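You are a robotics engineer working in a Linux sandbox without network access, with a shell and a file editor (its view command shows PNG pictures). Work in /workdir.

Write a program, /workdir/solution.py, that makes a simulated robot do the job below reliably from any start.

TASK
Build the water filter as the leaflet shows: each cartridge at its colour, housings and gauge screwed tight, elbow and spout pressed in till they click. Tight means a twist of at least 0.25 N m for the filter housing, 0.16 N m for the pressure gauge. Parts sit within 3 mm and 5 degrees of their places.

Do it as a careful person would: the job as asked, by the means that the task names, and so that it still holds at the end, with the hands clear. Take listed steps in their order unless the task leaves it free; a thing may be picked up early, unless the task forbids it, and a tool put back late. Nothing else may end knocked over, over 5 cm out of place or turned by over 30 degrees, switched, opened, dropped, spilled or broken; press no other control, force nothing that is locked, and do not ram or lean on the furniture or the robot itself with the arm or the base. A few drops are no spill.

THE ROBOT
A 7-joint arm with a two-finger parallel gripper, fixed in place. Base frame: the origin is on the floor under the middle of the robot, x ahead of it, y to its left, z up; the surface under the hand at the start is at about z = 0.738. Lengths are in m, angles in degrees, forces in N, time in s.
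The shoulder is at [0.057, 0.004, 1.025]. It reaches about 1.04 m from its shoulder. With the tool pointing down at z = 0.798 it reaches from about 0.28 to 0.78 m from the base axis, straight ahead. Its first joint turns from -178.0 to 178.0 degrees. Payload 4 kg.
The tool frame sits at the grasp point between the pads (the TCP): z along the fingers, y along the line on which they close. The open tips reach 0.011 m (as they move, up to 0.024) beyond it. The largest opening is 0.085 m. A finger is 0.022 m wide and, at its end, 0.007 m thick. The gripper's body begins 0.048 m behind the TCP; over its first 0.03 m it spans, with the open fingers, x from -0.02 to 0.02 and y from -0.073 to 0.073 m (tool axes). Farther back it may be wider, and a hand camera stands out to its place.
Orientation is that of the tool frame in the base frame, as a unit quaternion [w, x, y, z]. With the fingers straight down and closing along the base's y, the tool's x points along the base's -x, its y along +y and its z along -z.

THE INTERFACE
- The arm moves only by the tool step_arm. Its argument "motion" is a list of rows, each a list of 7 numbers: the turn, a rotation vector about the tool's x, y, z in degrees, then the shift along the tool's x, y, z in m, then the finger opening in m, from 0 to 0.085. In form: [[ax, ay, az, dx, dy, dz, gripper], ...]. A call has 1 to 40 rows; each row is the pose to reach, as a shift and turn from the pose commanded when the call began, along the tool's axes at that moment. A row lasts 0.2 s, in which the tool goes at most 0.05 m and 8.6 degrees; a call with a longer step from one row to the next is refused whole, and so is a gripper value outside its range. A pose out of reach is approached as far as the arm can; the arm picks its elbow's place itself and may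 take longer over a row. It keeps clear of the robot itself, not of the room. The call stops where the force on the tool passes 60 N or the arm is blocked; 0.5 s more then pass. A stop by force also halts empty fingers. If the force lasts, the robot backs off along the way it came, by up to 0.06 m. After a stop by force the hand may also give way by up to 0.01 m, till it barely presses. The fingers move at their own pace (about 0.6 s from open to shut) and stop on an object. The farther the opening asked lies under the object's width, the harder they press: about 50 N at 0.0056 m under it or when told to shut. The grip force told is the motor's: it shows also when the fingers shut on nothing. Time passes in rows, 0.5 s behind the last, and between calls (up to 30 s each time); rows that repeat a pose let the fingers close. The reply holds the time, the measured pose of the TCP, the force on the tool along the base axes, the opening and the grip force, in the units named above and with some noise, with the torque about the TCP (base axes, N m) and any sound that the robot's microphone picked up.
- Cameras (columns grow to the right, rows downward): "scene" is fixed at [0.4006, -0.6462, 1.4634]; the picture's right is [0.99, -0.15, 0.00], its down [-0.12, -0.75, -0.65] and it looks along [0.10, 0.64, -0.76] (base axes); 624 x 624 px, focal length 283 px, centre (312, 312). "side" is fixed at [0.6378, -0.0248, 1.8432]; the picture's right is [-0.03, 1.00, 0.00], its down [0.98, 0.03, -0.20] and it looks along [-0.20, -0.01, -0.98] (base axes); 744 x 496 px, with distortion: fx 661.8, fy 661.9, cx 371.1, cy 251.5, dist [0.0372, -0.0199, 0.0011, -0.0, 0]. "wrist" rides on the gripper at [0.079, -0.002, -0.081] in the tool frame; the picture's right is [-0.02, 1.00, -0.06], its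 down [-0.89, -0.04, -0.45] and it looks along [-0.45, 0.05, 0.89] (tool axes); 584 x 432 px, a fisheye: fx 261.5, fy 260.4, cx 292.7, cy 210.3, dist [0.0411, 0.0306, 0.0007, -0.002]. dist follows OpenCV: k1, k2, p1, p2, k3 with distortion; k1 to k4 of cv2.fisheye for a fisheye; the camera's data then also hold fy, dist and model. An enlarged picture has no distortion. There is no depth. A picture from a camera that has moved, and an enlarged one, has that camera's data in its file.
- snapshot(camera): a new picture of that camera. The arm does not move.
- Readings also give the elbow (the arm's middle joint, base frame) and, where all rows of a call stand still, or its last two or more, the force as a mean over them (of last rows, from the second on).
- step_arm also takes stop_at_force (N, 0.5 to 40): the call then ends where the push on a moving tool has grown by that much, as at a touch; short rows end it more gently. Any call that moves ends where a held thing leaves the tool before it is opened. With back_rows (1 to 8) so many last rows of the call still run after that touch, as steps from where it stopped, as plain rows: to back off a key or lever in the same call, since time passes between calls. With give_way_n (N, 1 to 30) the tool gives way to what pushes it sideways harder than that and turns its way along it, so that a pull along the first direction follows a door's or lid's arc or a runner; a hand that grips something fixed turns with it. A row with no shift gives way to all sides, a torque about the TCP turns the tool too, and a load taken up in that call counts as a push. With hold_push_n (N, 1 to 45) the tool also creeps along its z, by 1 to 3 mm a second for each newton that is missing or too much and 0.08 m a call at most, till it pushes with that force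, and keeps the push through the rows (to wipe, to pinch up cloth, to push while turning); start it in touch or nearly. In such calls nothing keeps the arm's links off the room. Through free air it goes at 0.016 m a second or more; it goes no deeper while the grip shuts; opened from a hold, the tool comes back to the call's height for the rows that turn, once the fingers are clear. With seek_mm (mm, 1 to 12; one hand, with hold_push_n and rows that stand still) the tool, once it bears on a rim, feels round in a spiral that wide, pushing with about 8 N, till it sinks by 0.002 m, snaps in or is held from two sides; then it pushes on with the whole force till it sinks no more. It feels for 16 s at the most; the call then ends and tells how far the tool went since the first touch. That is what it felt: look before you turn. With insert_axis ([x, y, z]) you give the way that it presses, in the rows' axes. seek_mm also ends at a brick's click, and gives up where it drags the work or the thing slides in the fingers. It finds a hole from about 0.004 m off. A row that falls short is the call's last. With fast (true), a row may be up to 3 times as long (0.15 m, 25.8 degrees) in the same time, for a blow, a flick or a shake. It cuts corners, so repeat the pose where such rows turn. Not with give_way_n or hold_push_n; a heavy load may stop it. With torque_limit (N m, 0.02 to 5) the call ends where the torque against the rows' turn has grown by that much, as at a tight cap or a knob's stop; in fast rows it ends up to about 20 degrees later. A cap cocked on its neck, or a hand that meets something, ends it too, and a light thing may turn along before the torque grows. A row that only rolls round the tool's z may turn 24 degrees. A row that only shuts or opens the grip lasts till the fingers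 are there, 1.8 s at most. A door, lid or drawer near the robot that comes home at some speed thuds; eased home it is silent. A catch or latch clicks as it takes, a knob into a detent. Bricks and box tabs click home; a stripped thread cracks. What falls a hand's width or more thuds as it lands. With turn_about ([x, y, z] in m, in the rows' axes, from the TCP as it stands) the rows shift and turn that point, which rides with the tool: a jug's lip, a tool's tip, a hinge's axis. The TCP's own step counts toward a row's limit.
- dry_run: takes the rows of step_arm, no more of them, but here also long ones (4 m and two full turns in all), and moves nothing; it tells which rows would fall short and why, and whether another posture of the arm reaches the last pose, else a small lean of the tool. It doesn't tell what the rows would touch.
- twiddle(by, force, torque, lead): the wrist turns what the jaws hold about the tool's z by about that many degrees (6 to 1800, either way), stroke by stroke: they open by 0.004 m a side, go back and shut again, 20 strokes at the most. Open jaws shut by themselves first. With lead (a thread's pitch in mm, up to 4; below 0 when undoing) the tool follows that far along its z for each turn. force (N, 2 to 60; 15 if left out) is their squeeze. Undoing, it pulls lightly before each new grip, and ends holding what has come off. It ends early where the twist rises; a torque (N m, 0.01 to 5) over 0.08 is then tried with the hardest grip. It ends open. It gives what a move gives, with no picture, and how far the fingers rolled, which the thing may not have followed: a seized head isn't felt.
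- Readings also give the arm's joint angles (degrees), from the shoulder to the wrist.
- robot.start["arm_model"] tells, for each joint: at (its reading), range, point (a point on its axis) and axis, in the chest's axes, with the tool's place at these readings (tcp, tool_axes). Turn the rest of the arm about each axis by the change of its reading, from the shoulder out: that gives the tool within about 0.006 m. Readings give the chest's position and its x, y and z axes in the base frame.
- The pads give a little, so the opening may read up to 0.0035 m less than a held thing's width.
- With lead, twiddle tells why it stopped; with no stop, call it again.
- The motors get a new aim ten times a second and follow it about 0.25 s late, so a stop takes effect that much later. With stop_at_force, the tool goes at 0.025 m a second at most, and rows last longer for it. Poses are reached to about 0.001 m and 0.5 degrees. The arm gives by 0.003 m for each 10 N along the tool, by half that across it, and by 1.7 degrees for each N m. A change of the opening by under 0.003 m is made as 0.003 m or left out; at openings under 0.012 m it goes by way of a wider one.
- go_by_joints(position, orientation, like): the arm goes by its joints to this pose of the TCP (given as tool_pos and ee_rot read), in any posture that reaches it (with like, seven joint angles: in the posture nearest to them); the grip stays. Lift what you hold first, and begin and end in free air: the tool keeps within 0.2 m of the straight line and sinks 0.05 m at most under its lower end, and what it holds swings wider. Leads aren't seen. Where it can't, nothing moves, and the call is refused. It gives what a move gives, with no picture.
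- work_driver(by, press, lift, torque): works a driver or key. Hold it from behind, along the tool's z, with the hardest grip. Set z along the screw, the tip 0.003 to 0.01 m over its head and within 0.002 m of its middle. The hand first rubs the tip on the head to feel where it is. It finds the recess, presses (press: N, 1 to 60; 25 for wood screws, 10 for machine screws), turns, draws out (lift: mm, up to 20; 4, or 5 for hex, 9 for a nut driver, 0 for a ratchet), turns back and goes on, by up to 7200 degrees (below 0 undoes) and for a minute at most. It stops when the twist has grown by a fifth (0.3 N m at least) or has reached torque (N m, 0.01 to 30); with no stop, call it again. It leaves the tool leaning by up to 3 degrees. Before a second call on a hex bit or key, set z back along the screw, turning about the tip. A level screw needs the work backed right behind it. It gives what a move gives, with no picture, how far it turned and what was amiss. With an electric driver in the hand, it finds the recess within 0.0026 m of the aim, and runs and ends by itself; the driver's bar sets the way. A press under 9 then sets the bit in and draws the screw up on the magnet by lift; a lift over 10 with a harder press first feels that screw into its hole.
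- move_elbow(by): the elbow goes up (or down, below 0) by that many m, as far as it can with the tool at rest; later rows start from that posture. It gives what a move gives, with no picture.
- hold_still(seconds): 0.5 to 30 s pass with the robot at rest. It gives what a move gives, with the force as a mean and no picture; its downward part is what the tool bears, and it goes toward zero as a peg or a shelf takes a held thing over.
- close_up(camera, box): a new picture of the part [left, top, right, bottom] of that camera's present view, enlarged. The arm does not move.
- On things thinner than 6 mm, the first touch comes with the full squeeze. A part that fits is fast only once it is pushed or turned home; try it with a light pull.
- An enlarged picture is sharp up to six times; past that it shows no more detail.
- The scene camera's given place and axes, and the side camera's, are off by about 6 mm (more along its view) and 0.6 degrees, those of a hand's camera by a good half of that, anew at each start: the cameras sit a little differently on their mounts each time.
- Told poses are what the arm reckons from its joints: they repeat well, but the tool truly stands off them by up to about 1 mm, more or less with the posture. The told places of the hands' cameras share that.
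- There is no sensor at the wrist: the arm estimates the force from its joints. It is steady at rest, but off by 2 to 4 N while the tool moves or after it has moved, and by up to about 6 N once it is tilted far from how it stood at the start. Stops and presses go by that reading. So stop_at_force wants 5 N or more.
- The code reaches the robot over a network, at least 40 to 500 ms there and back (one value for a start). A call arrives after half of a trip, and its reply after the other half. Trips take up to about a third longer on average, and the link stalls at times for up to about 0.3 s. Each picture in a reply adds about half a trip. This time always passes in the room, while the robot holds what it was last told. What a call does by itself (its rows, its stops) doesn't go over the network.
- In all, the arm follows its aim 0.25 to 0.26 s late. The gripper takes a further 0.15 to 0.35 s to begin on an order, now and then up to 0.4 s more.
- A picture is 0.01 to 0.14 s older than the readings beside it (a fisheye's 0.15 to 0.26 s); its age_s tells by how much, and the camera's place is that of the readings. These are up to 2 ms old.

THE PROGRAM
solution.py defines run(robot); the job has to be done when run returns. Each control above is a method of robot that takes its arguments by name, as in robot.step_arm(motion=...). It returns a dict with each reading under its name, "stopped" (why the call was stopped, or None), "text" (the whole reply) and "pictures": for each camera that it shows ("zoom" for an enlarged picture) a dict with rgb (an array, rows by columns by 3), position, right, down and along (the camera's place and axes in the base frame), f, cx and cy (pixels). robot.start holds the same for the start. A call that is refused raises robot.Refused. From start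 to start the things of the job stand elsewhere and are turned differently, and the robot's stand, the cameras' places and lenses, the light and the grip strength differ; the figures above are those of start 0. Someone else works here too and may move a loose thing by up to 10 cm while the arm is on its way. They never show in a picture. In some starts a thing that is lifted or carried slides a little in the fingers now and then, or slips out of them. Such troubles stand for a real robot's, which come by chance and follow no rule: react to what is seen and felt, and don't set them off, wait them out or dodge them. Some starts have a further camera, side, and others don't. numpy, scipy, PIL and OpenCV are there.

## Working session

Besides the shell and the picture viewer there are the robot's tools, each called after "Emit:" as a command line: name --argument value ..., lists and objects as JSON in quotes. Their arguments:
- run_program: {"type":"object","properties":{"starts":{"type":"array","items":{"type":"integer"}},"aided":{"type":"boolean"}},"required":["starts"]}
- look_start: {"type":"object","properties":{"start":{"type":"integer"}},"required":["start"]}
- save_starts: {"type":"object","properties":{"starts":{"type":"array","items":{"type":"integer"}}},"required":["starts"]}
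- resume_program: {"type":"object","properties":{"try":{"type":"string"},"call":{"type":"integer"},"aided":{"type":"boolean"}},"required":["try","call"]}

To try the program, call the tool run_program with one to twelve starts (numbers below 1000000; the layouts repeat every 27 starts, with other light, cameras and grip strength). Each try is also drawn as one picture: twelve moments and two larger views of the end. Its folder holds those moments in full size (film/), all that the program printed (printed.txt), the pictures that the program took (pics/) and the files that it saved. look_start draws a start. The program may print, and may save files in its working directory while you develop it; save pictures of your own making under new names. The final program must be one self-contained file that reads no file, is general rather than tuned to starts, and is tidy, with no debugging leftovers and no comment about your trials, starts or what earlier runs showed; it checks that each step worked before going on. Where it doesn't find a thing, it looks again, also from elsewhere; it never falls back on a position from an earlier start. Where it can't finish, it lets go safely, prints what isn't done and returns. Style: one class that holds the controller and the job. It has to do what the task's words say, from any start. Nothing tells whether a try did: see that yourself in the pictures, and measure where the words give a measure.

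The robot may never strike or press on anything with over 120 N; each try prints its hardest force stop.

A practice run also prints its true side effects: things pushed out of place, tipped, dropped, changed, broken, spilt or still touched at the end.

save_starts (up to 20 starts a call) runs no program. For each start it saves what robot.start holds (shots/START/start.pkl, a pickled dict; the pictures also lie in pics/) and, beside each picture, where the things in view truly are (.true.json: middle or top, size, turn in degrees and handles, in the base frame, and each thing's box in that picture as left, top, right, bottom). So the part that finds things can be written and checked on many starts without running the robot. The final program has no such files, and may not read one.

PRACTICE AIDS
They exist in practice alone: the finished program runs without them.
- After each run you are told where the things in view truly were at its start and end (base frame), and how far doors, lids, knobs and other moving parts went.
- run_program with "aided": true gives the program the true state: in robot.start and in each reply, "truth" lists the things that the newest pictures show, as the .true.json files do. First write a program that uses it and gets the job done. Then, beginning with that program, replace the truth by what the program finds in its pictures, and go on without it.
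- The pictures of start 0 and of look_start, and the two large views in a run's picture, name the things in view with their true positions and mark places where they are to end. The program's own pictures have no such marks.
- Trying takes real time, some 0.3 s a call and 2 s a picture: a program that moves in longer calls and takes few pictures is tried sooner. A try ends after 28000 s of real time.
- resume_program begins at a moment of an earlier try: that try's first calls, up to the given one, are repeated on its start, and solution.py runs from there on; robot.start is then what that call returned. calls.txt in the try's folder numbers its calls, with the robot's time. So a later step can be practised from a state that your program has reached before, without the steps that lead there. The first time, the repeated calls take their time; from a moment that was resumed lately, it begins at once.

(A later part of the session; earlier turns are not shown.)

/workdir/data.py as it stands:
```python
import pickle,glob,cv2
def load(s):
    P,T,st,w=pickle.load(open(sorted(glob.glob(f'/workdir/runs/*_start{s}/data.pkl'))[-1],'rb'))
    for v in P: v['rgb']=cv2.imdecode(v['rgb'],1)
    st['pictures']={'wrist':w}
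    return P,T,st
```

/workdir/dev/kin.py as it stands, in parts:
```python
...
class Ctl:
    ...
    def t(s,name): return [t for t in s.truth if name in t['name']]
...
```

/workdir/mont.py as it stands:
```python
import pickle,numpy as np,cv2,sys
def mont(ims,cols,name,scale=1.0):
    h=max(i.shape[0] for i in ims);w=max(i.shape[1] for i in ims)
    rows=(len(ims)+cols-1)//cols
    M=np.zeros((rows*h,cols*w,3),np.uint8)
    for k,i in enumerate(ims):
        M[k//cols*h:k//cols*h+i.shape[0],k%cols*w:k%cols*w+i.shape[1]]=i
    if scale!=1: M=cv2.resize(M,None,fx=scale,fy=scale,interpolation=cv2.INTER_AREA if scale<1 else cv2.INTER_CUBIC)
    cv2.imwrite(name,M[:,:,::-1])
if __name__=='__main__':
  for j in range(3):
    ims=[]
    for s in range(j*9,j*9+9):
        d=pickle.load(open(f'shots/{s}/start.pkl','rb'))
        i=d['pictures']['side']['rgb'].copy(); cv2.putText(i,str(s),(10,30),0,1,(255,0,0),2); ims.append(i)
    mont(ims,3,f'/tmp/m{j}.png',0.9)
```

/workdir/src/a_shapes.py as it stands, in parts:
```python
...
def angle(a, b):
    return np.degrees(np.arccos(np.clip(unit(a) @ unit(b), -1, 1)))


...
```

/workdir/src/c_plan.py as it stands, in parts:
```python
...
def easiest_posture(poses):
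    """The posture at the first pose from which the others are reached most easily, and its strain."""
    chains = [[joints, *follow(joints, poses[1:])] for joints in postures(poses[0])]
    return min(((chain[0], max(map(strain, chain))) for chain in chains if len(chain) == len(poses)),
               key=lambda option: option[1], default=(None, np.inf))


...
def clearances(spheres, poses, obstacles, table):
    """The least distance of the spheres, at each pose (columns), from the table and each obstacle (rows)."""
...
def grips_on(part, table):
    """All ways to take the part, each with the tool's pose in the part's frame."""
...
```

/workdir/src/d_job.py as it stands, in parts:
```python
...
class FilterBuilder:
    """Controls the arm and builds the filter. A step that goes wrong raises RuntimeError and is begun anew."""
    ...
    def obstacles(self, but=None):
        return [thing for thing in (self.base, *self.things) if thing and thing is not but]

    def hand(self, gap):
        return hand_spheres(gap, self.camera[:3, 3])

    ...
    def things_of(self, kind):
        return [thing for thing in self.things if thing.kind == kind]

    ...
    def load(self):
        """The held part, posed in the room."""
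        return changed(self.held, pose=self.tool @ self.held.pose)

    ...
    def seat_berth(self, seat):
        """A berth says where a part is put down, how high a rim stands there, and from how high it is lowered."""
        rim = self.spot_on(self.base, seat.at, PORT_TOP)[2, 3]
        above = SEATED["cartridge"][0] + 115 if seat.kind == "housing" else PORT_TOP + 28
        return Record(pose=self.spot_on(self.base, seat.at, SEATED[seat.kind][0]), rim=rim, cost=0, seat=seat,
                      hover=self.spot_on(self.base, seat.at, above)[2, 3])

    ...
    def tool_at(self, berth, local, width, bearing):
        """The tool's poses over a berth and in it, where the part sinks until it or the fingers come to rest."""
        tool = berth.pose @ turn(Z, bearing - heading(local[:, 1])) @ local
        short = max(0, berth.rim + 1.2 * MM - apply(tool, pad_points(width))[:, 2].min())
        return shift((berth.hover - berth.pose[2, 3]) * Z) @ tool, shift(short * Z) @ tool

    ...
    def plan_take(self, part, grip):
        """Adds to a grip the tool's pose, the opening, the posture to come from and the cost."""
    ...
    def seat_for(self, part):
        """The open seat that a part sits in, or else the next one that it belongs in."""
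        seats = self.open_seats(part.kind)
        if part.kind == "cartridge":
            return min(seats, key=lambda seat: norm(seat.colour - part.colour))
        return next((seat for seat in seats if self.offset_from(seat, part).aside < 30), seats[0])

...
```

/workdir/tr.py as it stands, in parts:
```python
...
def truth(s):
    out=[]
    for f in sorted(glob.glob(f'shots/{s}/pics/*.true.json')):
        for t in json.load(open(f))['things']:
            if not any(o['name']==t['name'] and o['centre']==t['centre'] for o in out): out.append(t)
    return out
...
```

```bash
cd /workdir && sed -n 420,720p src/d_job.py; cat dev/plan_test.py; cat dev/tail.py; cat mk lg py ov.py dv.py
```

```text
        way_in = [grip.tool @ shift(-back * Z) for back in (STAND_OFF, 0.025, 0.012, 0)]
        grip.joints, grip.cost = easiest_posture([way_in[0], grip.tool, shift(0.03 * Z) @ grip.tool])
        if grip.cost < np.inf:
            others = self.obstacles(but=part)
            cost, grip.opening = min((crowding(self.hand(grip.width + spare), way_in, others, self.table) + extra,
                                      grip.width + spare) for spare, extra in ((0.014, 0), (0.007, 0.7)))
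            grip.cost += cost + slant(grip.tool)
            if part.kind != "ring" and clearances(self.hand(grip.opening), way_in, [part], 0).min() < -0.5 * MM:
                grip.cost = np.inf
        return grip

    def plan_transfer(self, part, berths):
        """The cheapest grip by which a part can be both taken and put down in one of the berths."""
        best, tried = Record(cost=np.inf), set()
        for grip in sorted((self.plan_take(part, grip) for grip in grips_on(part, self.table)), key=lambda g: g.cost):
            family = (grip.lean, grip.roll) if part.kind in ROUND else id(grip)
            if grip.cost < best.cost and family not in tried:
                tried.add(family)
                grip.cost += self.plan_put(part, grip.local, grip.width, berths).cost
                best = grip if grip.cost < best.cost else best
        return best

    def plan_twist(self, part, turns):
        """The grip from above that turns a seated part farthest toward one of the given turns (degrees, upward axis)."""
        options = []
        for grip in grips_on(part, self.table):
            if grip.lean <= (0 if part.kind in ROUND else 30) and self.plan_take(part, grip).cost < np.inf:
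                for wanted in turns:
                    angles = np.linspace(0, wanted, int(abs(wanted) / 10) + 2)
                    poses = [part.pose @ turn(Z, degrees) @ shift(-4 * MM * Z) @ grip.local for degrees in angles]
                    room = clearances(self.hand(grip.opening), poses, self.obstacles(but=part), self.table).min(0)
                    count = min(len(follow(grip.joints, poses)), np.argmin(np.r_[room, 0] > MM))
                    if count > 1:
                        reached = angles[count - 1]
                        effort = strain(follow(grip.joints, poses[:count])[-1])
                        options.append(changed(grip, turn=reached, cost=grip.cost + effort + abs(wanted - reached) / 10
                                               + 3 * (reached != wanted) + abs(wanted) / 180))
        if not options:
            raise RuntimeError(f"there is no room to turn the {part.kind}")
        return min(options, key=lambda option: option.cost)

    # ------------------------------------------------------------------ handling

    def reach_for(self, part, grip):
        """Brings the open fingers round a part, checking on the way that it is still there."""
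        self.set_fingers(max(grip.opening, 0.03))
        self.travel(grip.joints)
        before = part.pose
        if not self.glance(part, (3, 3, 0.7, 1, 1, 3)):
            raise RuntimeError(f"the {part.kind} has moved")
        if part.kind in ROUND:
            part.pose = part.pose @ turn(Z, -rotation_vector(inverse(before) @ part.pose)[2])
        tool = part.pose @ grip.local
        self.opening = grip.opening
        self.move(tool @ shift(-(STAND_OFF - 5 * MM) * Z))
        if part.kind == "ring":
            touched = self.feel(tool @ shift(3.5 * MM * Z))
            if self.way_to(tool)[5] > 3 * MM:
                raise RuntimeError("the fingers met something on their way to the ring")
            tool = tool @ shift((-self.way_to(tool)[5] - 0.7 * MM) * touched * Z)
        elif self.feel(tool) and self.way_to(tool)[5] > 2 * MM:
            raise RuntimeError(f"the fingers met something on their way to the {part.kind}")
        self.align(tool)

    def shut_on(self, part, grip):
        self.set_fingers(0)
        if not grip.width * 0.75 - 2 * MM < self.gap < grip.width + 4 * MM:
            raise RuntimeError(f"the fingers missed the {part.kind}")

    def take(self, part, grip):
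        self.reach_for(part, grip)
        self.shut_on(part, grip)
        self.things = [thing for thing in self.things if thing is not part]
        self.held = changed(part, pose=inverse(grip.local), width=grip.width)
        self.move(shift(0.035 * Z) @ self.tool, pace=0.008)
        self.measure_load()

    def release(self):
        """Opens the fingers a little and draws them back."""
        self.held = None
        self.set_fingers(max(self.gap + 0.01, 0.014))
        self.move(self.tool @ shift(-STAND_OFF * Z), pace=0.01)

    def hover(self, berths):
        """Carries the held part over the best berth until it and the base are seen to be as planned."""
        for attempt in range(4):
            plan = self.plan_put(self.held, inverse(self.held.pose), self.held.width, berths())
            if plan.cost == np.inf:
                break
            self.travel(plan.joints)
            seat = plan.berth.seat
            if seat and not self.refit([self.picture(apply(self.base.pose, self.base.shape.cloud))], self.base,
                                       (3, 3, 0.7, 0.1, 0.1, 2), (8, 5, 3, 2, 1.5, 1)):
                self.find_base(5 * attempt)
                continue
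            self.measure_load()
            berth = self.seat_berth(seat) if seat else plan.berth
            over, tool = self.tool_at(berth, inverse(self.held.pose), self.held.width, plan.bearing)
            if norm(self.way_to(over)[:3]) < 6 and norm(self.way_to(over)[3:]) < 0.012:
                self.align(over)
                return berth, tool
        raise RuntimeError(f"the {self.held.kind} can't be put down as it is held")

    def put(self, berths):
        """Puts the held part down in the best of the berths and lets go; gives the part as it is then."""
        berth, tool = self.hover(berths)
        for offset in [0 * Z, *(radius * MM * CIRCLE[k] for radius in (1.2, 2.4) for k in range(0, 48, 8))]:
            self.feel(shift(offset - 3 * MM * Z) @ tool)
            short = self.tool[2, 3] - tool[2, 3]
            if short < 2.5 * MM or berth.rim == self.table:
                break
            self.align(shift((short + 3 * MM) * Z) @ tool)
        else:
            raise RuntimeError(f"the {self.held.kind} doesn't go in")
        self.align(shift(offset + (short + 0.4 * MM) * Z) @ tool)
        part = self.load()
        part.pose[2, 3] = berth.pose[2, 3]
        self.things.append(part)
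        self.release()
        if not self.glance(part, (2, 2, 2, 3, 3, 15)):
            self.examine(part)
        return part

    def offset_from(self, seat, part):
        """How far a part is from home: sideways and upward (mm), and its lean and turn (degrees)."""
        local = inverse(self.spot_on(self.base, seat.at, SEATED[seat.kind][1])) @ part.pose
        return Record(aside=norm(local[:2, 3]) / MM, above=local[2, 3] / MM, lean=angle(local[:3, 2], Z),
                      turn=heading(local[:, 0]) * (part.kind not in ROUND))

    def sits_in(self, seat, part):
        off, (first, home) = self.offset_from(seat, part), SEATED[seat.kind]
        return off.aside < 4 and off.above < first - home + 4 and off.lean < (5 if first == home else 14)

    def roll(self, degrees, pace, **options):
        """Rolls the tool about its axis; tells whether that was stopped."""
        count = min(40, int(abs(degrees) / pace) + 1)
        return self.step(np.linspace(0, (0, 0, degrees, 0, 0, 0), count + 1)[1:], **options)

    def tighten(self, twist):
        """Turns on in small steps; tells whether the twist, measured at rest, reached the one asked for."""
        for _ in range(10):
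            if self.reading["torque"][2] - self.idle_torque > twist and self.reading["stopped"] is None:
                return True
            self.roll(2, 1)
        return False

    def screw(self, part):
        """Screws a seated part down, stroke by stroke, until it is tight."""
        grip = self.plan_twist(part, [-220])
        self.reach_for(part, grip)
        start, turned = self.tool, 0
        while turned < 2000:
            self.shut_on(part, grip)
            self.idle_torque = self.reading["torque"][2]
            stopped = self.roll(-grip.turn, 10, hold_push_n=5, torque_limit=0.8 * TWIST[part.kind])
            if stopped and self.tighten(TWIST[part.kind]):
                part.pose = shift((self.tool - start)[:3, 3]) @ part.pose
                self.release()
                return
            rolled = (heading((inverse(start) @ self.tool)[:, 0]) + 10) % 360 - 10
            turned += max(rolled, 10)
            height = self.tool[2, 3] - start[2, 3]
            self.set_fingers(grip.width + 0.008)
            self.roll(-rolled, 23)
            self.align(shift(height * Z) @ start)
        raise RuntimeError(f"the {part.kind} doesn't get tight")

    def press(self, part, seat):
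        """Turns a seated part the right way and presses it in until it clicks."""
        for _ in range(5):
            off = self.offset_from(seat, part).turn
            grip = self.plan_twist(part, [-off, 360 * np.sign(off) - off] if part.kind == "elbow" else [-off])
            self.reach_for(part, grip)
            self.shut_on(part, grip)
            left = wrap(off + grip.turn)
            upright = self.spot_on(self.base, seat.at, SEATED[seat.kind][1]) @ shift(self.offset_from(seat, part).above * MM * Z)
            for degrees in np.linspace(off, off + grip.turn, int(abs(grip.turn) / 30) + 2):
                self.move(upright @ turn(Z, degrees) @ grip.local)
            part.pose = upright @ turn(Z, left)
            if abs(left) < 1:
                break
            self.release()
        else:
            raise RuntimeError(f"the {part.kind} can't be turned the right way")
        self.pause()
        idle = self.reading["force"][2]
        for _ in range(30):
            self.step([np.r_[0, 0, 0, -MM * self.tool[2, :3]]])
            clicked = "heard" in self.reading
            if clicked or self.reading["force"][2] - idle > 52:
                break
        push = max(0, self.reading["force"][2] - idle)
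        self.step([np.r_[0, 0, 0, 0.3 * MM * push * self.tool[2, :3]]])
        self.release()
        if not clicked:
            raise RuntimeError(f"the {part.kind} didn't click")

    # ------------------------------------------------------------------ the steps

    def seat_for(self, part):
        """The open seat that a part sits in, or else the next one that it belongs in."""
        seats = self.open_seats(part.kind)
        if part.kind == "cartridge":
            return min(seats, key=lambda seat: norm(seat.colour - part.colour))
        return next((seat for seat in seats if self.offset_from(seat, part).aside < 30), seats[0])

    def mount_next(self, kind):
        """Mounts the part of this kind that is easiest to get at."""
        parts = self.things_of(kind)
        if not parts:
            raise RuntimeError(f"no {kind} is in sight")
        part = min(parts, key=lambda part: 0 if len(parts) == 1 or self.sits_in(self.seat_for(part), part)
                   else self.plan_transfer(part, [self.seat_berth(self.seat_for(part))]).cost)
        self.examine(part)
        seat = self.seat_for(part)

        def berths():
            return [self.seat_berth(seat), *self.side_berths(part)]

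        for _ in range(5):
            if self.sits_in(seat, part):
                break
            grip = self.plan_transfer(part, berths())
            if grip.cost == np.inf:
                raise RuntimeError(f"the {kind} can't be gripped where it lies")
            self.take(part, grip)
            part = self.put(berths)
        else:
            raise RuntimeError(f"the {kind} doesn't stay in its seat")
        if kind in TWIST:
            self.screw(part)
        elif kind in PORTS:
            self.press(part, seat)
        self.confirm(part, seat)

    def confirm(self, part, seat):
        """Checks that a part is home, and from then on counts it as a piece of the base."""
        if part.kind not in ("ring", "cartridge"):
            part.pose = self.spot_on(self.base, seat.at, SEATED[seat.kind][1])
            self.examine(part)
            self.refit([self.picture(apply(self.base.pose, self.base.shape.cloud))], self.base,
                       (5, 5, 0.7, 0.1, 0.1, 3), (12, 8, 5, 3, 2, 1.5, 1))
        off = self.offset_from(seat, part)
        if max(off.aside, abs(off.above)) > 3 or off.lean > 5 or abs(off.turn) > 3.5:
            raise RuntimeError(f"the {part.kind} isn't home")
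        seat.part = inverse(self.base.pose) @ part.pose
        self.things = [thing for thing in self.things if thing is not part]
        size = MM * self.base.scale
        mounted = [(None, apply(seat.part, corners * size) / size)
                   for seat in self.seats if seat.part is not None for _, corners in SHAPES[seat.kind]]
        self.base.shape = make_shape(SHAPES["base"] + mounted, self.base.scale)

    def let_go(self):
        """Leaves the hand empty and clear of things; a part that it carries is first set down."""
        try:
            if self.held:
                self.move(shift(0.04 * Z) @ self.tool)
                self.put(lambda: self.side_berths(self.held))
        except (RuntimeError, self.robot.Refused) as trouble:
            print(f"While setting a part down: {trouble}")
        if not self.held:
            self.release()

    def go_home(self):
        """Takes the hand high over the table, with the elbow up."""
        home = shift((0.42, 0, self.table + 0.41))
        if self.base:
            self.travel(easiest_posture([home @ turn(X, 180)])[0])
        else:
            self.move(shift(home[:3, 3] - self.tool[:3, 3]) @ self.tool, pace=0.04)
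            self.swing(easiest_posture([home @ turn(X, 180)])[0])

    def build(self):
        setbacks, surveyed = 0, False
        self.go_home()
        for kind in PARTS:
            tries = 0
            while self.open_seats(kind) and tries < 5:
                try:
                    if not surveyed:
                        self.survey(setbacks)
                        surveyed = True
                    self.mount_next(kind)
                    tries = 0
                except (RuntimeError, self.robot.Refused) as trouble:
                    print(f"Looking again: {trouble}")
                    setbacks, tries, surveyed = setbacks + 1, tries + 1, False
                    self.let_go()
            if self.open_seats(kind):
                break
        self.go_home()
        missing = [seat.kind for seat in self.seats if seat.part is None]
        print(f"Not done: {', '.join(missing)}" if missing else "The filter is built.")


def run(robot):
    FilterBuilder(robot).build()
from dv import *
exec(open('/workdir/src/d_job.py').read())
def go(s):
    j=FilterBuilder.__new__(FilterBuilder);vars(j).update(pickle.load(open(f'/workdir/dev/world{s}.pkl','rb')));out=f'{s:2d}';t0=time.time()
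    j.examine=lambda p:None;j.refit=lambda *a:None;j.picture=lambda *a:None
    for kind in PARTS:
        out+=' '+kind[:2].upper()
        while j.open_seats(kind) and j.things_of(kind):
            g,part=min(((j.plan_transfer(p,[j.seat_berth(j.seat_for(p))]),p) for p in j.things_of(kind)),key=lambda x:x[0].cost);seat=j.seat_for(part)
            for k in range(4):
                B=[j.seat_berth(seat)]+j.side_berths(part);g=j.plan_transfer(part,B)
                if g.cost==np.inf: out+=' FAIL';break
                p=j.plan_put(part,g.local,g.width,B);out+=f" {g.lean}{'u' if g.roll else ''}:{g.cost:.0f}"
                part.pose=p.berth.pose@turn(Z,p.bearing-heading(g.local[:,1]))
                if p.berth.seat: break
                out+=f'>{angle(part.pose[:3,2],Z):.0f}'
            if kind not in('ring','cartridge') and j.sits_in(seat,part):
                try:
                    for k in range(4):
                        off=j.offset_from(seat,part).turn;g=j.plan_twist(part,[-220] if kind in ROUND else [-off,360*np.sign(off)-off][:1+(kind=='elbow')]);out+=f'({g.turn:.0f})';part.pose=part.pose@turn(Z,g.turn)
                        if abs(j.offset_from(seat,part).turn)<1: break
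                except RuntimeError: out+='(NOROOM)'
            part.pose=j.spot_on(j.base,seat.at,SEATED[kind][1]);j.confirm(part,seat)
    return out+f' {time.time()-t0:.0f}s'
print('\n'.join(pmap(go,list(map(int,sys.argv[1:])) or NEW+OLD)))


# ---- dev logging
import pickle,time,traceback
LOG=open('log.txt','w');OV=[];FITS=[];DEV=Record(truth=[],job=None,n=0)
np.set_printoptions(precision=1,suppress=True,linewidth=200,floatmode='fixed')
def log(*a): print(f"{DEV.job.reading['time_s']:6.1f}" if DEV.job else '',*a,file=LOG,flush=True)
class Spy:
    def __init__(s,r): s._r=r;s.start=r.start;s.Refused=r.Refused
    def __getattr__(s,n):
        def f(**k):
            try: r=getattr(s._r,n)(**k)
            except s.Refused as e: log('   REFUSED',n,e,k.get('like') and np.array(k['like']));raise
            if r.get('truth') and n in('snapshot','close_up'): DEV.truth=r['truth']
            if n in('snapshot','close_up'): DEV.n+=1;DEV.raw=next(iter(r['pictures'].values()))
            elif n!='hold_still' or r.get('heard'):
                m=k.get('motion');o={a:b for a,b in k.items() if a not in('motion','position','orientation','like')}
                print(f"{r['time_s']:6.1f}     .{n[:4]}",(np.array(m[-1])*[1,1,1,1e3,1e3,1e3,1e3]) if m else np.array(r['joint angles']).astype(int),o or '','p',np.array(r['tool_pos'])*1e3,'F',np.array(r['force']),'Tz',r['torque'][2],'g',round(r['finger_gap']*1e3,1),'HEARD '+str(r['heard']) if r.get('heard') else '',('STOP '+r['stopped'][:60]) if r['stopped'] else '','SHORT' if 'out of reach' in r['text'] else '',file=LOG,flush=True)
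            return r
        return f
_mv=make_view
def make_view(p,tool,gap,mount):
    v=_mv(p,tool,gap,mount);v.raw=p;v.n=DEV.n;v.tool=tool;v.gap=gap;return v
def terr(t):
    c=[x for x in DEV.truth if t.kind in x['name']]
    if not c: return ''
    x=min(c,key=lambda x:norm(middle_of(t)-x['centre']));m=middle_of(t) if t.kind!='base' else apply(t.pose,Z*.0298*t.scale)
    return f"err {(m-x['centre'])*1e3} tilt {angle(t.pose[:3,2],Z):.1f}/{x['tilt']}"+(f" yaw {heading(t.pose[:,0]):.1f}/{x['yaw']}" if t.kind not in ROUND else '')
def overlay(view,t,others,text,crop=260):
    P=project(view,apply(t.pose,t.shape.skin)).clip(0,view.free.shape[::-1]);c=(P.min(0)+P.max(0))/2;h=max(np.ptp(P,axis=0).max()*.62,20);o=c-h;k=crop/(2*h)
    im=cv2.warpAffine(cv2.GaussianBlur(view.raw['rgb'],(0,0),max(.3,.35/k)),np.array([[k,0,-o[0]*k],[0,k,-o[1]*k]]),(crop,crop),flags=cv2.INTER_CUBIC)
    m=match_edges(view,t,.0015,others)
    if m:
        for p,off,s in zip(project(view,apply(t.pose,m.points)),m.offset,m.strength):
            cv2.circle(im,tuple(((p-o)*k*8).astype(int).tolist()),6,(0,255,0) if s*np.exp(-.5*(off/max(.6,.0005/m.size))**2)>.4 else (255,0,255),-1,cv2.LINE_AA,3)
    for w,col in((3,(0,0,0)),(1,(255,255,0))): cv2.putText(im,f'{len(OV)} {text}',(3,14),0,.45,col,w)
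    OV.append(cv2.imencode('.jpg',im)[1]);return len(OV)-1
def slim(t): return (t.kind,t.pose.copy(),t.scale)
def rec(tag,views,before,after,others):
    sc=fit(views,after,(1,1,1,1,1,1),(),others).score;d=inverse(before.pose)@after.pose
    i=[overlay(v,after,others,f'{tag} {sc:.2f}') for v in views][0]
    FITS.append(dict(i=i,tag=tag,views=[(v.n,v.pose,v.tool,v.gap) for v in views],before=slim(before),after=slim(after),others=[slim(o) for o in others],seats=[(s.kind,s.part) for s in DEV.job.seats],truth=DEV.truth))
    log(f'  #{i} {tag} {after.kind} sc {sc:.2f} moved',(middle_of(after)-middle_of(before))*1e3,rotation_vector(d),terr(after))
class Dev(FilterBuilder):
    def picture(s,*a,**k):
        s.lastview=super().picture(*a,**k);return s.lastview
    def refit(s,views,thing,*a,**k):
        b=changed(thing);ok=super().refit(views,thing,*a,**k);rec('refit' if ok else 'FAILED',views,b,thing,s.obstacles(but=thing)+([s.load()] if s.held else []));return ok
    def measure_load(s,*a,**k):
        b=s.held.pose;r=super().measure_load(*a,**k);rec('load',[s.lastview],changed(s.held,pose=s.tool@b),s.load(),[]);return r
    def calibrate(s,v):
        super().calibrate(v);log('calibrate',len(v),f'{s.base.score:.2f} s {s.base.scale:.3f}',s.mount[:3,3]*1e3,rotation_vector(s.mount)*10,terr(s.base))
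    def take_stock(s,*a,**k):
        t=time.process_time();super().take_stock(*a,**k);log('stock',f'{time.process_time()-t:.0f}s',' '.join(f'{t.kind[:4]}:{t.hint:.2f}/{t.score:.2f}@{(middle_of(t)*1e3).astype(int)}t{angle(t.pose[:3,2],Z):.0f}' for t in s.things));s.dump('stock')
    def plan_transfer(s,part,berths):
        t=time.process_time();g=super().plan_transfer(part,berths);log(' plan',part.kind,len(berths),f'{g.cost:.1f}',getattr(g,'lean',''),getattr(g,'roll',''),f'{time.process_time()-t:.1f}s');return g
    def plan_twist(s,part,turns):
        s.dump('twist');t=time.process_time();g=super().plan_twist(part,turns);log(' twist',part.kind,np.array(turns),f'{g.turn:.0f} cost {g.cost:.1f}',g.lean,g.joints.astype(int),f'{time.process_time()-t:.1f}s');return g
    def dump(s,tag): FITS.append(dict(tag=tag,t=s.reading['time_s'],things=[slim(t) for t in s.obstacles()],seats=[(x.kind,x.part) for x in s.seats],camera=s.camera,table=s.table,area=s.table_area,reading={k:v for k,v in s.reading.items() if k not in('pictures','truth')}))
    def confirm(s,part,seat):
        try: super().confirm(part,seat)
        finally: log('CONFIRM',part.kind,seat.at,{k:round(float(v),1) for k,v in vars(s.offset_from(seat,part)).items()},seat.part is not None)
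    def let_go(s):
        log('SETBACK',traceback.format_exc().splitlines()[-1],'<',' '.join(l.split()[-1] for l in traceback.format_exc().splitlines() if l.startswith('  File')));s.dump('setback')
        DEV.setbacks=getattr(DEV,'setbacks',0)+1
        if DEV.setbacks>MAXSET: raise SystemError('enough')
        super().let_go()
    def mount_next(s,kind):
        if kind==STOP: raise SystemError('stop')
        log('== next',kind);s.dump('next');super().mount_next(kind)
def run(robot):
    j=DEV.job=Dev(Spy(robot))
    j.seats=[x for i,x in enumerate(j.seats) if i not in SKIP]
    try: j.build()
    except SystemError as e: print(e)
    except Exception: log(traceback.format_exc());print(traceback.format_exc()[-600:])
    finally: pickle.dump((OV,FITS),open('dev.pkl','wb'));log('end cpu',round(time.process_time()))
#!/bin/bash
# ./mk            -> final ; ./mk dev 'MAXSET=2;STOP="cartridge";SKIP=()'
cd /workdir; cat src/[a-d]_*.py > solution.py
if [ "$1" = dev ]; then cat dev/tail.py >> solution.py; echo "MAXSET=99;STOP=None;SKIP=()" >> solution.py; echo "$2" >> solution.py; fi
python -c "import ast;ast.parse(open('solution.py').read())"
#!/bin/bash
# lg START [all|from to]
d=$(ls -d /workdir/runs/*_start$1 | tail -1)
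if [ -z "$2" ]; then grep -v '     \.' $d/log.txt | cut -c1-330; else awk -v a=$2 -v b=$3 '$1+0>=a && $1+0<=b' $d/log.txt | sed 's/  */ /g; s/stop_at_force/saf/' | cut -c1-230; fi
#!/bin/bash
rm -f /tmp/a.png /tmp/b.png
OPENBLAS_NUM_THREADS=1 OMP_NUM_THREADS=1 PYTHONPATH=$PYTHONPATH:/workdir exec python "$@"
# ov.py RUN_GLOB [first last] -> /tmp/a.png
import sys,glob,pickle,cv2
from mont import mont
ims=[]
for a in sys.argv[1:]:
    s,*r=a.split(':');d=sorted(glob.glob(f'/workdir/runs/*_start{s}' if '_' not in s else f'/workdir/runs/{s}'))[-1];O=pickle.load(open(d+'/dev.pkl','rb'))[0]
    if r: O=O[int(r[0]):int(r[-1])+1 or None]
    ims+=[cv2.imdecode(o,1) for o in O]
mont(ims,min(7,len(ims)),'/tmp/a.png')
# offline helpers
import sys,time,pickle,glob;sys.path.insert(0,'/workdir')
for f in sorted(glob.glob('/workdir/src/[abc]_*.py')): exec(compile(open(f).read(),f,'exec'))
from data import load
from mont import mont
np.set_printoptions(precision=4,suppress=True,linewidth=170)
cv2.setNumThreads(1)
NEW=[4,5,7,9,10,15,16,18,20,22,23,24];OLD=[1,2,3,8,13,17]
def V(v,mount=np.eye(4)):
    T=shift(v['p']);T[:3,:3]=v['R'];w=make_view(v,T,v['gap'],mount);w.raw=v;w.tool=T;return w
def draw(view,things,k=1,crop=None,mask=False,others=()):
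    im=view.raw['rgb'].copy()
    if mask: im[view.free<.5]=im[view.free<.5]//2+np.uint8([60,0,0])
    o=np.zeros(2)
    if crop is not None:
        c=project(view,middle_of(things[0]));h=1.25*things[0].shape.radius/pixel_size(view,middle_of(things[0]));o=c-h;k=crop/(2*h)
        im=cv2.warpAffine(im,np.array([[k,0,-o[0]*k],[0,k,-o[1]*k]]),(crop,crop),flags=cv2.INTER_CUBIC)
    elif k!=1: im=cv2.warpAffine(im,np.array([[k,0,0],[0,k,0.]]),(int(im.shape[1]*k),int(im.shape[0]*k)),flags=cv2.INTER_CUBIC)
    for t in things:
        m=match_edges(view,t,.0015,others)
        if m is None: continue
        for p,off,s in zip(project(view,apply(t.pose,m.points)),m.offset,m.strength):
            good=s*np.exp(-.5*(off/max(.6,.0005/m.size))**2)>.4
            cv2.circle(im,tuple(((p-o)*k*8).astype(int).tolist()),8,(0,255,0) if good else (255,0,255),-1,cv2.LINE_AA,3)
    return im
def label(im,s): cv2.putText(im,str(s),(4,16),0,.5,(0,0,0),3);cv2.putText(im,str(s),(4,16),0,.5,(255,255,0),1);return im
def pmap(f,xs):
    import multiprocessing as mp
    with mp.Pool(2) as p: return p.map(f,xs,1)
def cal(s):
    pose,sc,mount=pickle.load(open(f'/workdir/dev/cal{s}.pkl','rb'));return make_thing('base',pose,sc),mount
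def solid_resid(views,t,reach=.002,others=()):
    """per solid rows: dx,dy,dz_low,dz_high,grow | offset (mm)"""
    out={}
    for v in views:
        m=match_edges(v,t,reach,others)
        if m is None: continue
        W=apply(t.pose,m.points);p=project(v,W)
        J=np.array([((project(v,W+t.pose[:3,k]*1e-4)-p)*m.normals).sum(1)*10 for k in (0,1,2,2)]+[0*m.offset+.001/m.size]).T
        h=m.points@FACES.T;D=np.array([np.where(m.materials==str(mat),(h-pl).max(1),9) for pl,mat in zip(t.shape.planes,t.shape.materials)]);own=D.argmin(0)
        for k in set(own):
            z=t.shape.corners[k][:,2];f=(m.points[:,2]-z.min()+1e-7)/(np.ptp(z)+1e-7);A=np.c_[J,m.offset]*m.size*1e3;A[:,2]*=1-f;A[:,3]*=f
            out.setdefault(k,[]).append(A[(own==k)&(m.strength>.5)])
    return {k:np.vstack(v) for k,v in out.items()}
def rls(A,lam=.3):
    w=np.ones(len(A));J=A[:,:-1]
    for _ in range(15):
        x=np.linalg.solve(J.T@(J*w[:,None])+lam*np.eye(5),J.T@(w*A[:,-1]));r=A[:,-1]-J@x;w=1/(1+(r/.6)**2)**2
    return x.round(2),round(float(np.median(abs(r))),2),len(A)
```

```bash
cd /workdir && cat > /tmp/t20.py <<'E'
from dv import *
exec(open('/workdir/src/d_job.py').read())
def W(s):
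    j=FilterBuilder.__new__(FilterBuilder);vars(j).update(pickle.load(open(f'/workdir/dev/world{s}.pkl','rb')));return j
for s in (5,7,10,4):
    j=W(s);print(s,j.base.scale,[t.kind for t in j.things])
    for p in j.things_of('ring'):
        G=[j.plan_take(p,g) for g in grips_on(p,j.table)]
        ok=[g for g in G if g.cost<np.inf]
        print('  ring z',(p.pose[2,3]-j.table)*1e3,'tilt',angle(p.pose[:3,2],Z),len(G),len(ok))
        g=(ok or G)[0]
        b=j.seat_berth(j.seat_for(p))
        for bearing in (0,90):
            over,tool=j.tool_at(b,g.local,g.width,bearing)
            print('   ',clearances(j.hand(g.width+.01),[over,tool],j.obstacles(but=p),j.table).min(1)*1e3, easiest_posture([over,tool])[1])
E
./py /tmp/t20.py
```

```text
5 1.0285878844616683 ['leaflet', 'block', 'housing', 'housing', 'housing', 'cartridge', 'cartridge', 'cartridge', 'ring', 'ring', 'ring', 'rest', 'elbow', 'spout', 'gauge']
  ring z 15.099045702049896 tilt 1.2961946688956365 48 27
    [30.      1.3013 30.     30.     30.     30.     30.     30.     30.     30.     30.     30.     30.     30.     30.     30.    ] 0.3809966123237046
    [30.      1.2432 30.     30.     30.     30.     30.     30.     30.     30.     30.     30.     30.     30.     30.     30.    ] 0.25466582914421176
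  ring z 14.052990634731422 tilt 1.329225532102202 48 0
    [30.      1.3013 30.     30.     30.     30.     30.     30.     30.     30.     30.     30.     30.     30.     30.     30.    ] 0.3809966123237042
    [30.      1.2432 30.     30.     30.     30.     30.     30.     30.     30.     30.     30.     30.     30.     30.     30.    ] 0.25466582914421176
  ring z 14.50330141991385 tilt 1.3900188516656773 48 0
    [30.      1.3013 30.     30.     30.     30.     30.     30.     30.     30.     30.     30.     30.     30.     30.     30.    ] 0.3809966123237042
    [30.      1.2432 30.     30.     30.     30.     30.     30.     30.     30.     30.     30.     30.     30.     30.     30.    ] 0.25466582914421176
7 1.060096498751835 ['leaflet', 'block', 'housing', 'housing', 'housing', 'cartridge', 'cartridge', 'cartridge', 'ring', 'ring', 'ring', 'rest', 'elbow', 'spout', 'gauge']
  ring z 14.716635107789422 tilt 0.6889460963453478 48 0
    [30.      1.2861 30.     30.     30.     30.     30.     30.     30.     30.     30.     30.     30.     30.     30.     30.    ] 0.14131329559633962
    [30.      1.2758 30.     30.     30.     30.     30.     30.     30.     30.     30.     30.     30.     30.     30.     30.    ] 0.5580834359250321
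  ring z 14.040689875141288 tilt 0.9059457265356904 48 0
    [30.      1.2861 30.     30.     30.     30.     30.     30.     30.     30.     30.     30.     30.     30.     30.     30.    ] 0.14131329559633962
    [30.      1.2758 30.     30.     30.     30.     30.     30.     30.     30.     30.     30.     30.     30.     30.     30.    ] 0.5580834359250321
  ring z 14.209893388055338 tilt 0.11318843435121319 48 0
    [30.      1.2861 30.     30.     30.     30.     30.     30.     30.     30.     30.     30.     30.     30.     30.     30.    ] 0.14131329559633962
    [30.      1.2758 30.     30.     30.     30.     30.     30.     30.     30.     30.     30.     30.     30.     30.     30.    ] 0.5580834359250311
10 1.063773436902595 ['leaflet', 'block', 'housing', 'housing', 'housing', 'cartridge', 'cartridge', 'cartridge', 'ring', 'ring', 'ring', 'rest', 'elbow', 'spout', 'gauge']
  ring z 14.559095576717862 tilt 1.3321331655455861 48 0
    [30.      1.2957 30.     30.     30.     30.     30.     30.     30.     30.     30.     30.     30.     30.     30.     30.    ] 0.6790892707443703
    [30.      1.2031 30.     30.     30.     30.     30.     30.     30.     30.     30.     30.     30.     30.     30.     30.    ] 0.23216925689438864
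  ring z 13.418846499009707 tilt 1.3050678591598415 48 0
    [30.      1.2957 30.     30.     30.     30.     30.     30.     30.     30.     30.     30.     30.     30.     30.     30.    ] 0.6790892707443703
    [30.      1.2031 30.     30.     30.     30.     30.     30.     30.     30.     30.     30.     30.     30.     30.     30.    ] 0.23216925689438864
  ring z 14.147909705837126 tilt 0.19589023578093134 48 0
    [30.      1.2957 30.     30.     30.     30.     30.     30.     30.     30.     30.     30.     30.     30.     30.     30.    ] 0.6790892707443703
    [30.      1.2031 30.     30.     30.     30.     30.     30.     30.     30.     30.     30.     30.     30.     30.     30.    ] 0.23216925689438864
4 1.0135269425410975 ['leaflet', 'block', 'housing', 'housing', 'housing', 'cartridge', 'cartridge', 'cartridge', 'ring', 'ring', 'ring', 'rest', 'elbow', 'spout', 'gauge']
  ring z 15.197671643026656 tilt 0.19866169767311145 48 36
    [30.      1.3564 30.     30.     30.     30.     30.     30.     30.     30.     30.     30.     30.     30.     30.     30.    ] 0.004421974679373333
    [30.      1.4933 30.     30.     30.     30.     30.     30.     30.     30.     30.     30.     30.     30.     30.     30.    ] 0.17744954242661523
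  ring z 15.813802084001072 tilt 0.6670465643826939 48 48
    [30.      1.3564 30.     30.     30.     30.     30.     30.     30.     30.     30.     30.     30.     30.     30.     30.    ] 0.0044219746793733306
    [30.      1.4933 30.     30.     30.     30.     30.     30.     30.     30.     30.     30.     30.     30.     30.     30.    ] 0.1774495424266152
  ring z 15.616821309861638 tilt 0.7308024480050229 48 34
    [30.      1.2681 30.     30.     30.     30.     30.     30.     30.     30.     30.     30.     30.     30.     30.     30.    ] 0.015707629545743656
    [30.      1.1317 30.     30.     30.     30.     30.     30.     30.     30.     30.     30.     30.     30.     30.     30.    ] 0.18003914088260442
```

```bash
cd /workdir && cat tr.py; cat > /tmp/t21.py <<'E'
from tr import truth
import numpy as np
for s in (0,1,3,4,5,7,10,15,20):
    T=truth(s)
    T=T if isinstance(T,list) else list(T.values())
    b=[t for t in T if 'base' in t['name']][0]
    sc=max(b['size'][:2])/.32;tab=b['centre'][2]-b['size'][2]/2
    print(s,round(sc,3),round(tab,4),[(t['name'][:9],round((t['centre'][2]-tab)*1e3,1),np.round(np.array(t['size'])*1e3,1).tolist()) for t in T if 'ring' in t['name'] or 'rest' in t['name']])
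E
./py /tmp/t21.py
```

```text
import json,glob,sys,pickle,os
def truth(s):
    out=[]
    for f in sorted(glob.glob(f'shots/{s}/pics/*.true.json')):
        for t in json.load(open(f))['things']:
            if not any(o['name']==t['name'] and o['centre']==t['centre'] for o in out): out.append(t)
    return out
if __name__=='__main__':
  for s in map(int,sys.argv[1:]):
    d=pickle.load(open(f'shots/{s}/start.pkl','rb'))
    print('==',s,d['tool_pos'],d['ee_rot'],list(d['pictures']),d['pictures']['scene']['position'],d['joint angles'])
    for t in sorted(truth(s),key=lambda t:t['name']):
        print('  ',t['name'],t['centre'],t['size'],t['yaw'],t['tilt'],t['foot_top_z'],{k:v for k,v in t.items() if k not in('name','centre','size','yaw','tilt','foot_top_z','box')} or '')
0 0.981 0.738 [('sealing r', 19.0, [57.0, 57.0, 4.0]), ('sealing r', 19.0, [57.0, 57.0, 4.0]), ('sealing r', 19.0, [57.0, 57.0, 4.0]), ('seal rest', 8.0, [39.0, 245.0, 17.0])]
1 1.041 0.7395 [('sealing r', 18.5, [60.0, 60.0, 4.0]), ('sealing r', 18.5, [60.0, 60.0, 4.0]), ('sealing r', 18.5, [60.0, 60.0, 4.0]), ('seal rest', 8.5, [43.0, 269.0, 17.0])]
3 1.072 0.7365 [('sealing r', 17.5, [62.0, 62.0, 4.0]), ('sealing r', 17.5, [62.0, 62.0, 4.0]), ('sealing r', 17.5, [62.0, 62.0, 4.0]), ('seal rest', 7.5, [38.0, 237.0, 15.0])]
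4 1.012 0.731 [('sealing r', 19.0, [58.0, 58.0, 4.0]), ('sealing r', 19.0, [58.0, 58.0, 4.0]), ('sealing r', 19.0, [58.0, 58.0, 4.0])]
5 1.028 0.7395 [('sealing r', 17.5, [59.0, 59.0, 4.0]), ('sealing r', 17.5, [59.0, 59.0, 4.0]), ('sealing r', 17.5, [59.0, 59.0, 4.0])]
7 1.062 0.7455 [('sealing r', 17.5, [61.0, 61.0, 4.0]), ('sealing r', 17.5, [61.0, 61.0, 4.0]), ('sealing r', 17.5, [61.0, 61.0, 4.0]), ('seal rest', 7.5, [41.0, 257.0, 15.0])]
10 1.062 0.7385 [('sealing r', 17.5, [61.0, 61.0, 4.0]), ('sealing r', 17.5, [61.0, 61.0, 4.0]), ('sealing r', 17.5, [61.0, 61.0, 4.0]), ('seal rest', 8.5, [41.0, 253.0, 15.0])]
15 0.947 0.733 [('sealing r', 17.0, [55.0, 55.0, 4.0]), ('sealing r', 17.0, [55.0, 55.0, 4.0]), ('sealing r', 17.0, [55.0, 55.0, 4.0]), ('seal rest', 8.0, [42.0, 263.0, 15.0])]
20 1.019 0.743 [('sealing r', 17.0, [59.0, 59.0, 4.0]), ('sealing r', 17.0, [59.0, 59.0, 4.0]), ('sealing r', 17.0, [59.0, 59.0, 4.0])]
```

```bash
cd /workdir && cat > /tmp/t21.py <<'E'
from tr import truth
import numpy as np
for s in range(27):
    T=truth(s)
    b=[t for t in T if 'base' in t['name']][0]
    sc=max(b['size'][:2])/.32;tab=b['centre'][2]-b['size'][2]/2
    print(s,round(sc,3),[(t['name'][:9],np.round(np.array(t['size'])*1e3/(sc if 'block' in t['name'] else 1)).astype(int).tolist()) for t in T if not any(k in t['name'] for k in ('ring','cartr','hous','gauge','elbow','spout','base'))])
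E
./py /tmp/t21.py
```

```text
0 0.981 [('fitting b', [60, 230, 26]), ('leaflet', [420, 193, 265]), ('seal rest', [39, 245, 17])]
1 1.041 [('seal rest', [43, 269, 17])]
2 0.966 [('seal rest', [38, 236, 17]), ('fitting b', [60, 230, 26])]
3 1.072 [('seal rest', [38, 237, 15])]
4 1.012 [('fitting b', [60, 230, 26])]
5 1.028 [('fitting b', [60, 230, 26])]
6 1.041 [('seal rest', [41, 253, 17])]
7 1.062 [('seal rest', [41, 257, 15])]
8 0.997 [('seal rest', [42, 262, 16])]
9 0.963 [('fitting b', [60, 230, 26])]
10 1.062 [('seal rest', [41, 253, 15]), ('fitting b', [60, 231, 26])]
11 0.963 [('seal rest', [40, 249, 16])]
12 1.072 [('fitting b', [60, 230, 26])]
13 0.984 [('seal rest', [41, 253, 16])]
14 0.931 [('fitting b', [60, 230, 26]), ('leaflet', [420, 193, 265])]
15 0.947 [('seal rest', [42, 263, 15])]
16 0.966 [('fitting b', [60, 230, 26])]
17 0.953 [('leaflet', [420, 193, 265]), ('seal rest', [39, 246, 17])]
18 0.941 [('seal rest', [39, 242, 16])]
19 0.972 [('fitting b', [60, 230, 26])]
20 1.019 [('fitting b', [60, 230, 26]), ('leaflet', [420, 193, 265])]
21 0.975 [('seal rest', [41, 255, 15])]
22 0.928 [('fitting b', [60, 229, 26])]
23 1.05 [('seal rest', [38, 235, 15])]
24 0.994 [('seal rest', [42, 263, 16]), ('leaflet', [420, 193, 265]), ('fitting b', [60, 230, 26])]
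25 0.981 [('fitting b', [60, 229, 25])]
26 1.069 [('seal rest', [43, 270, 17])]
```

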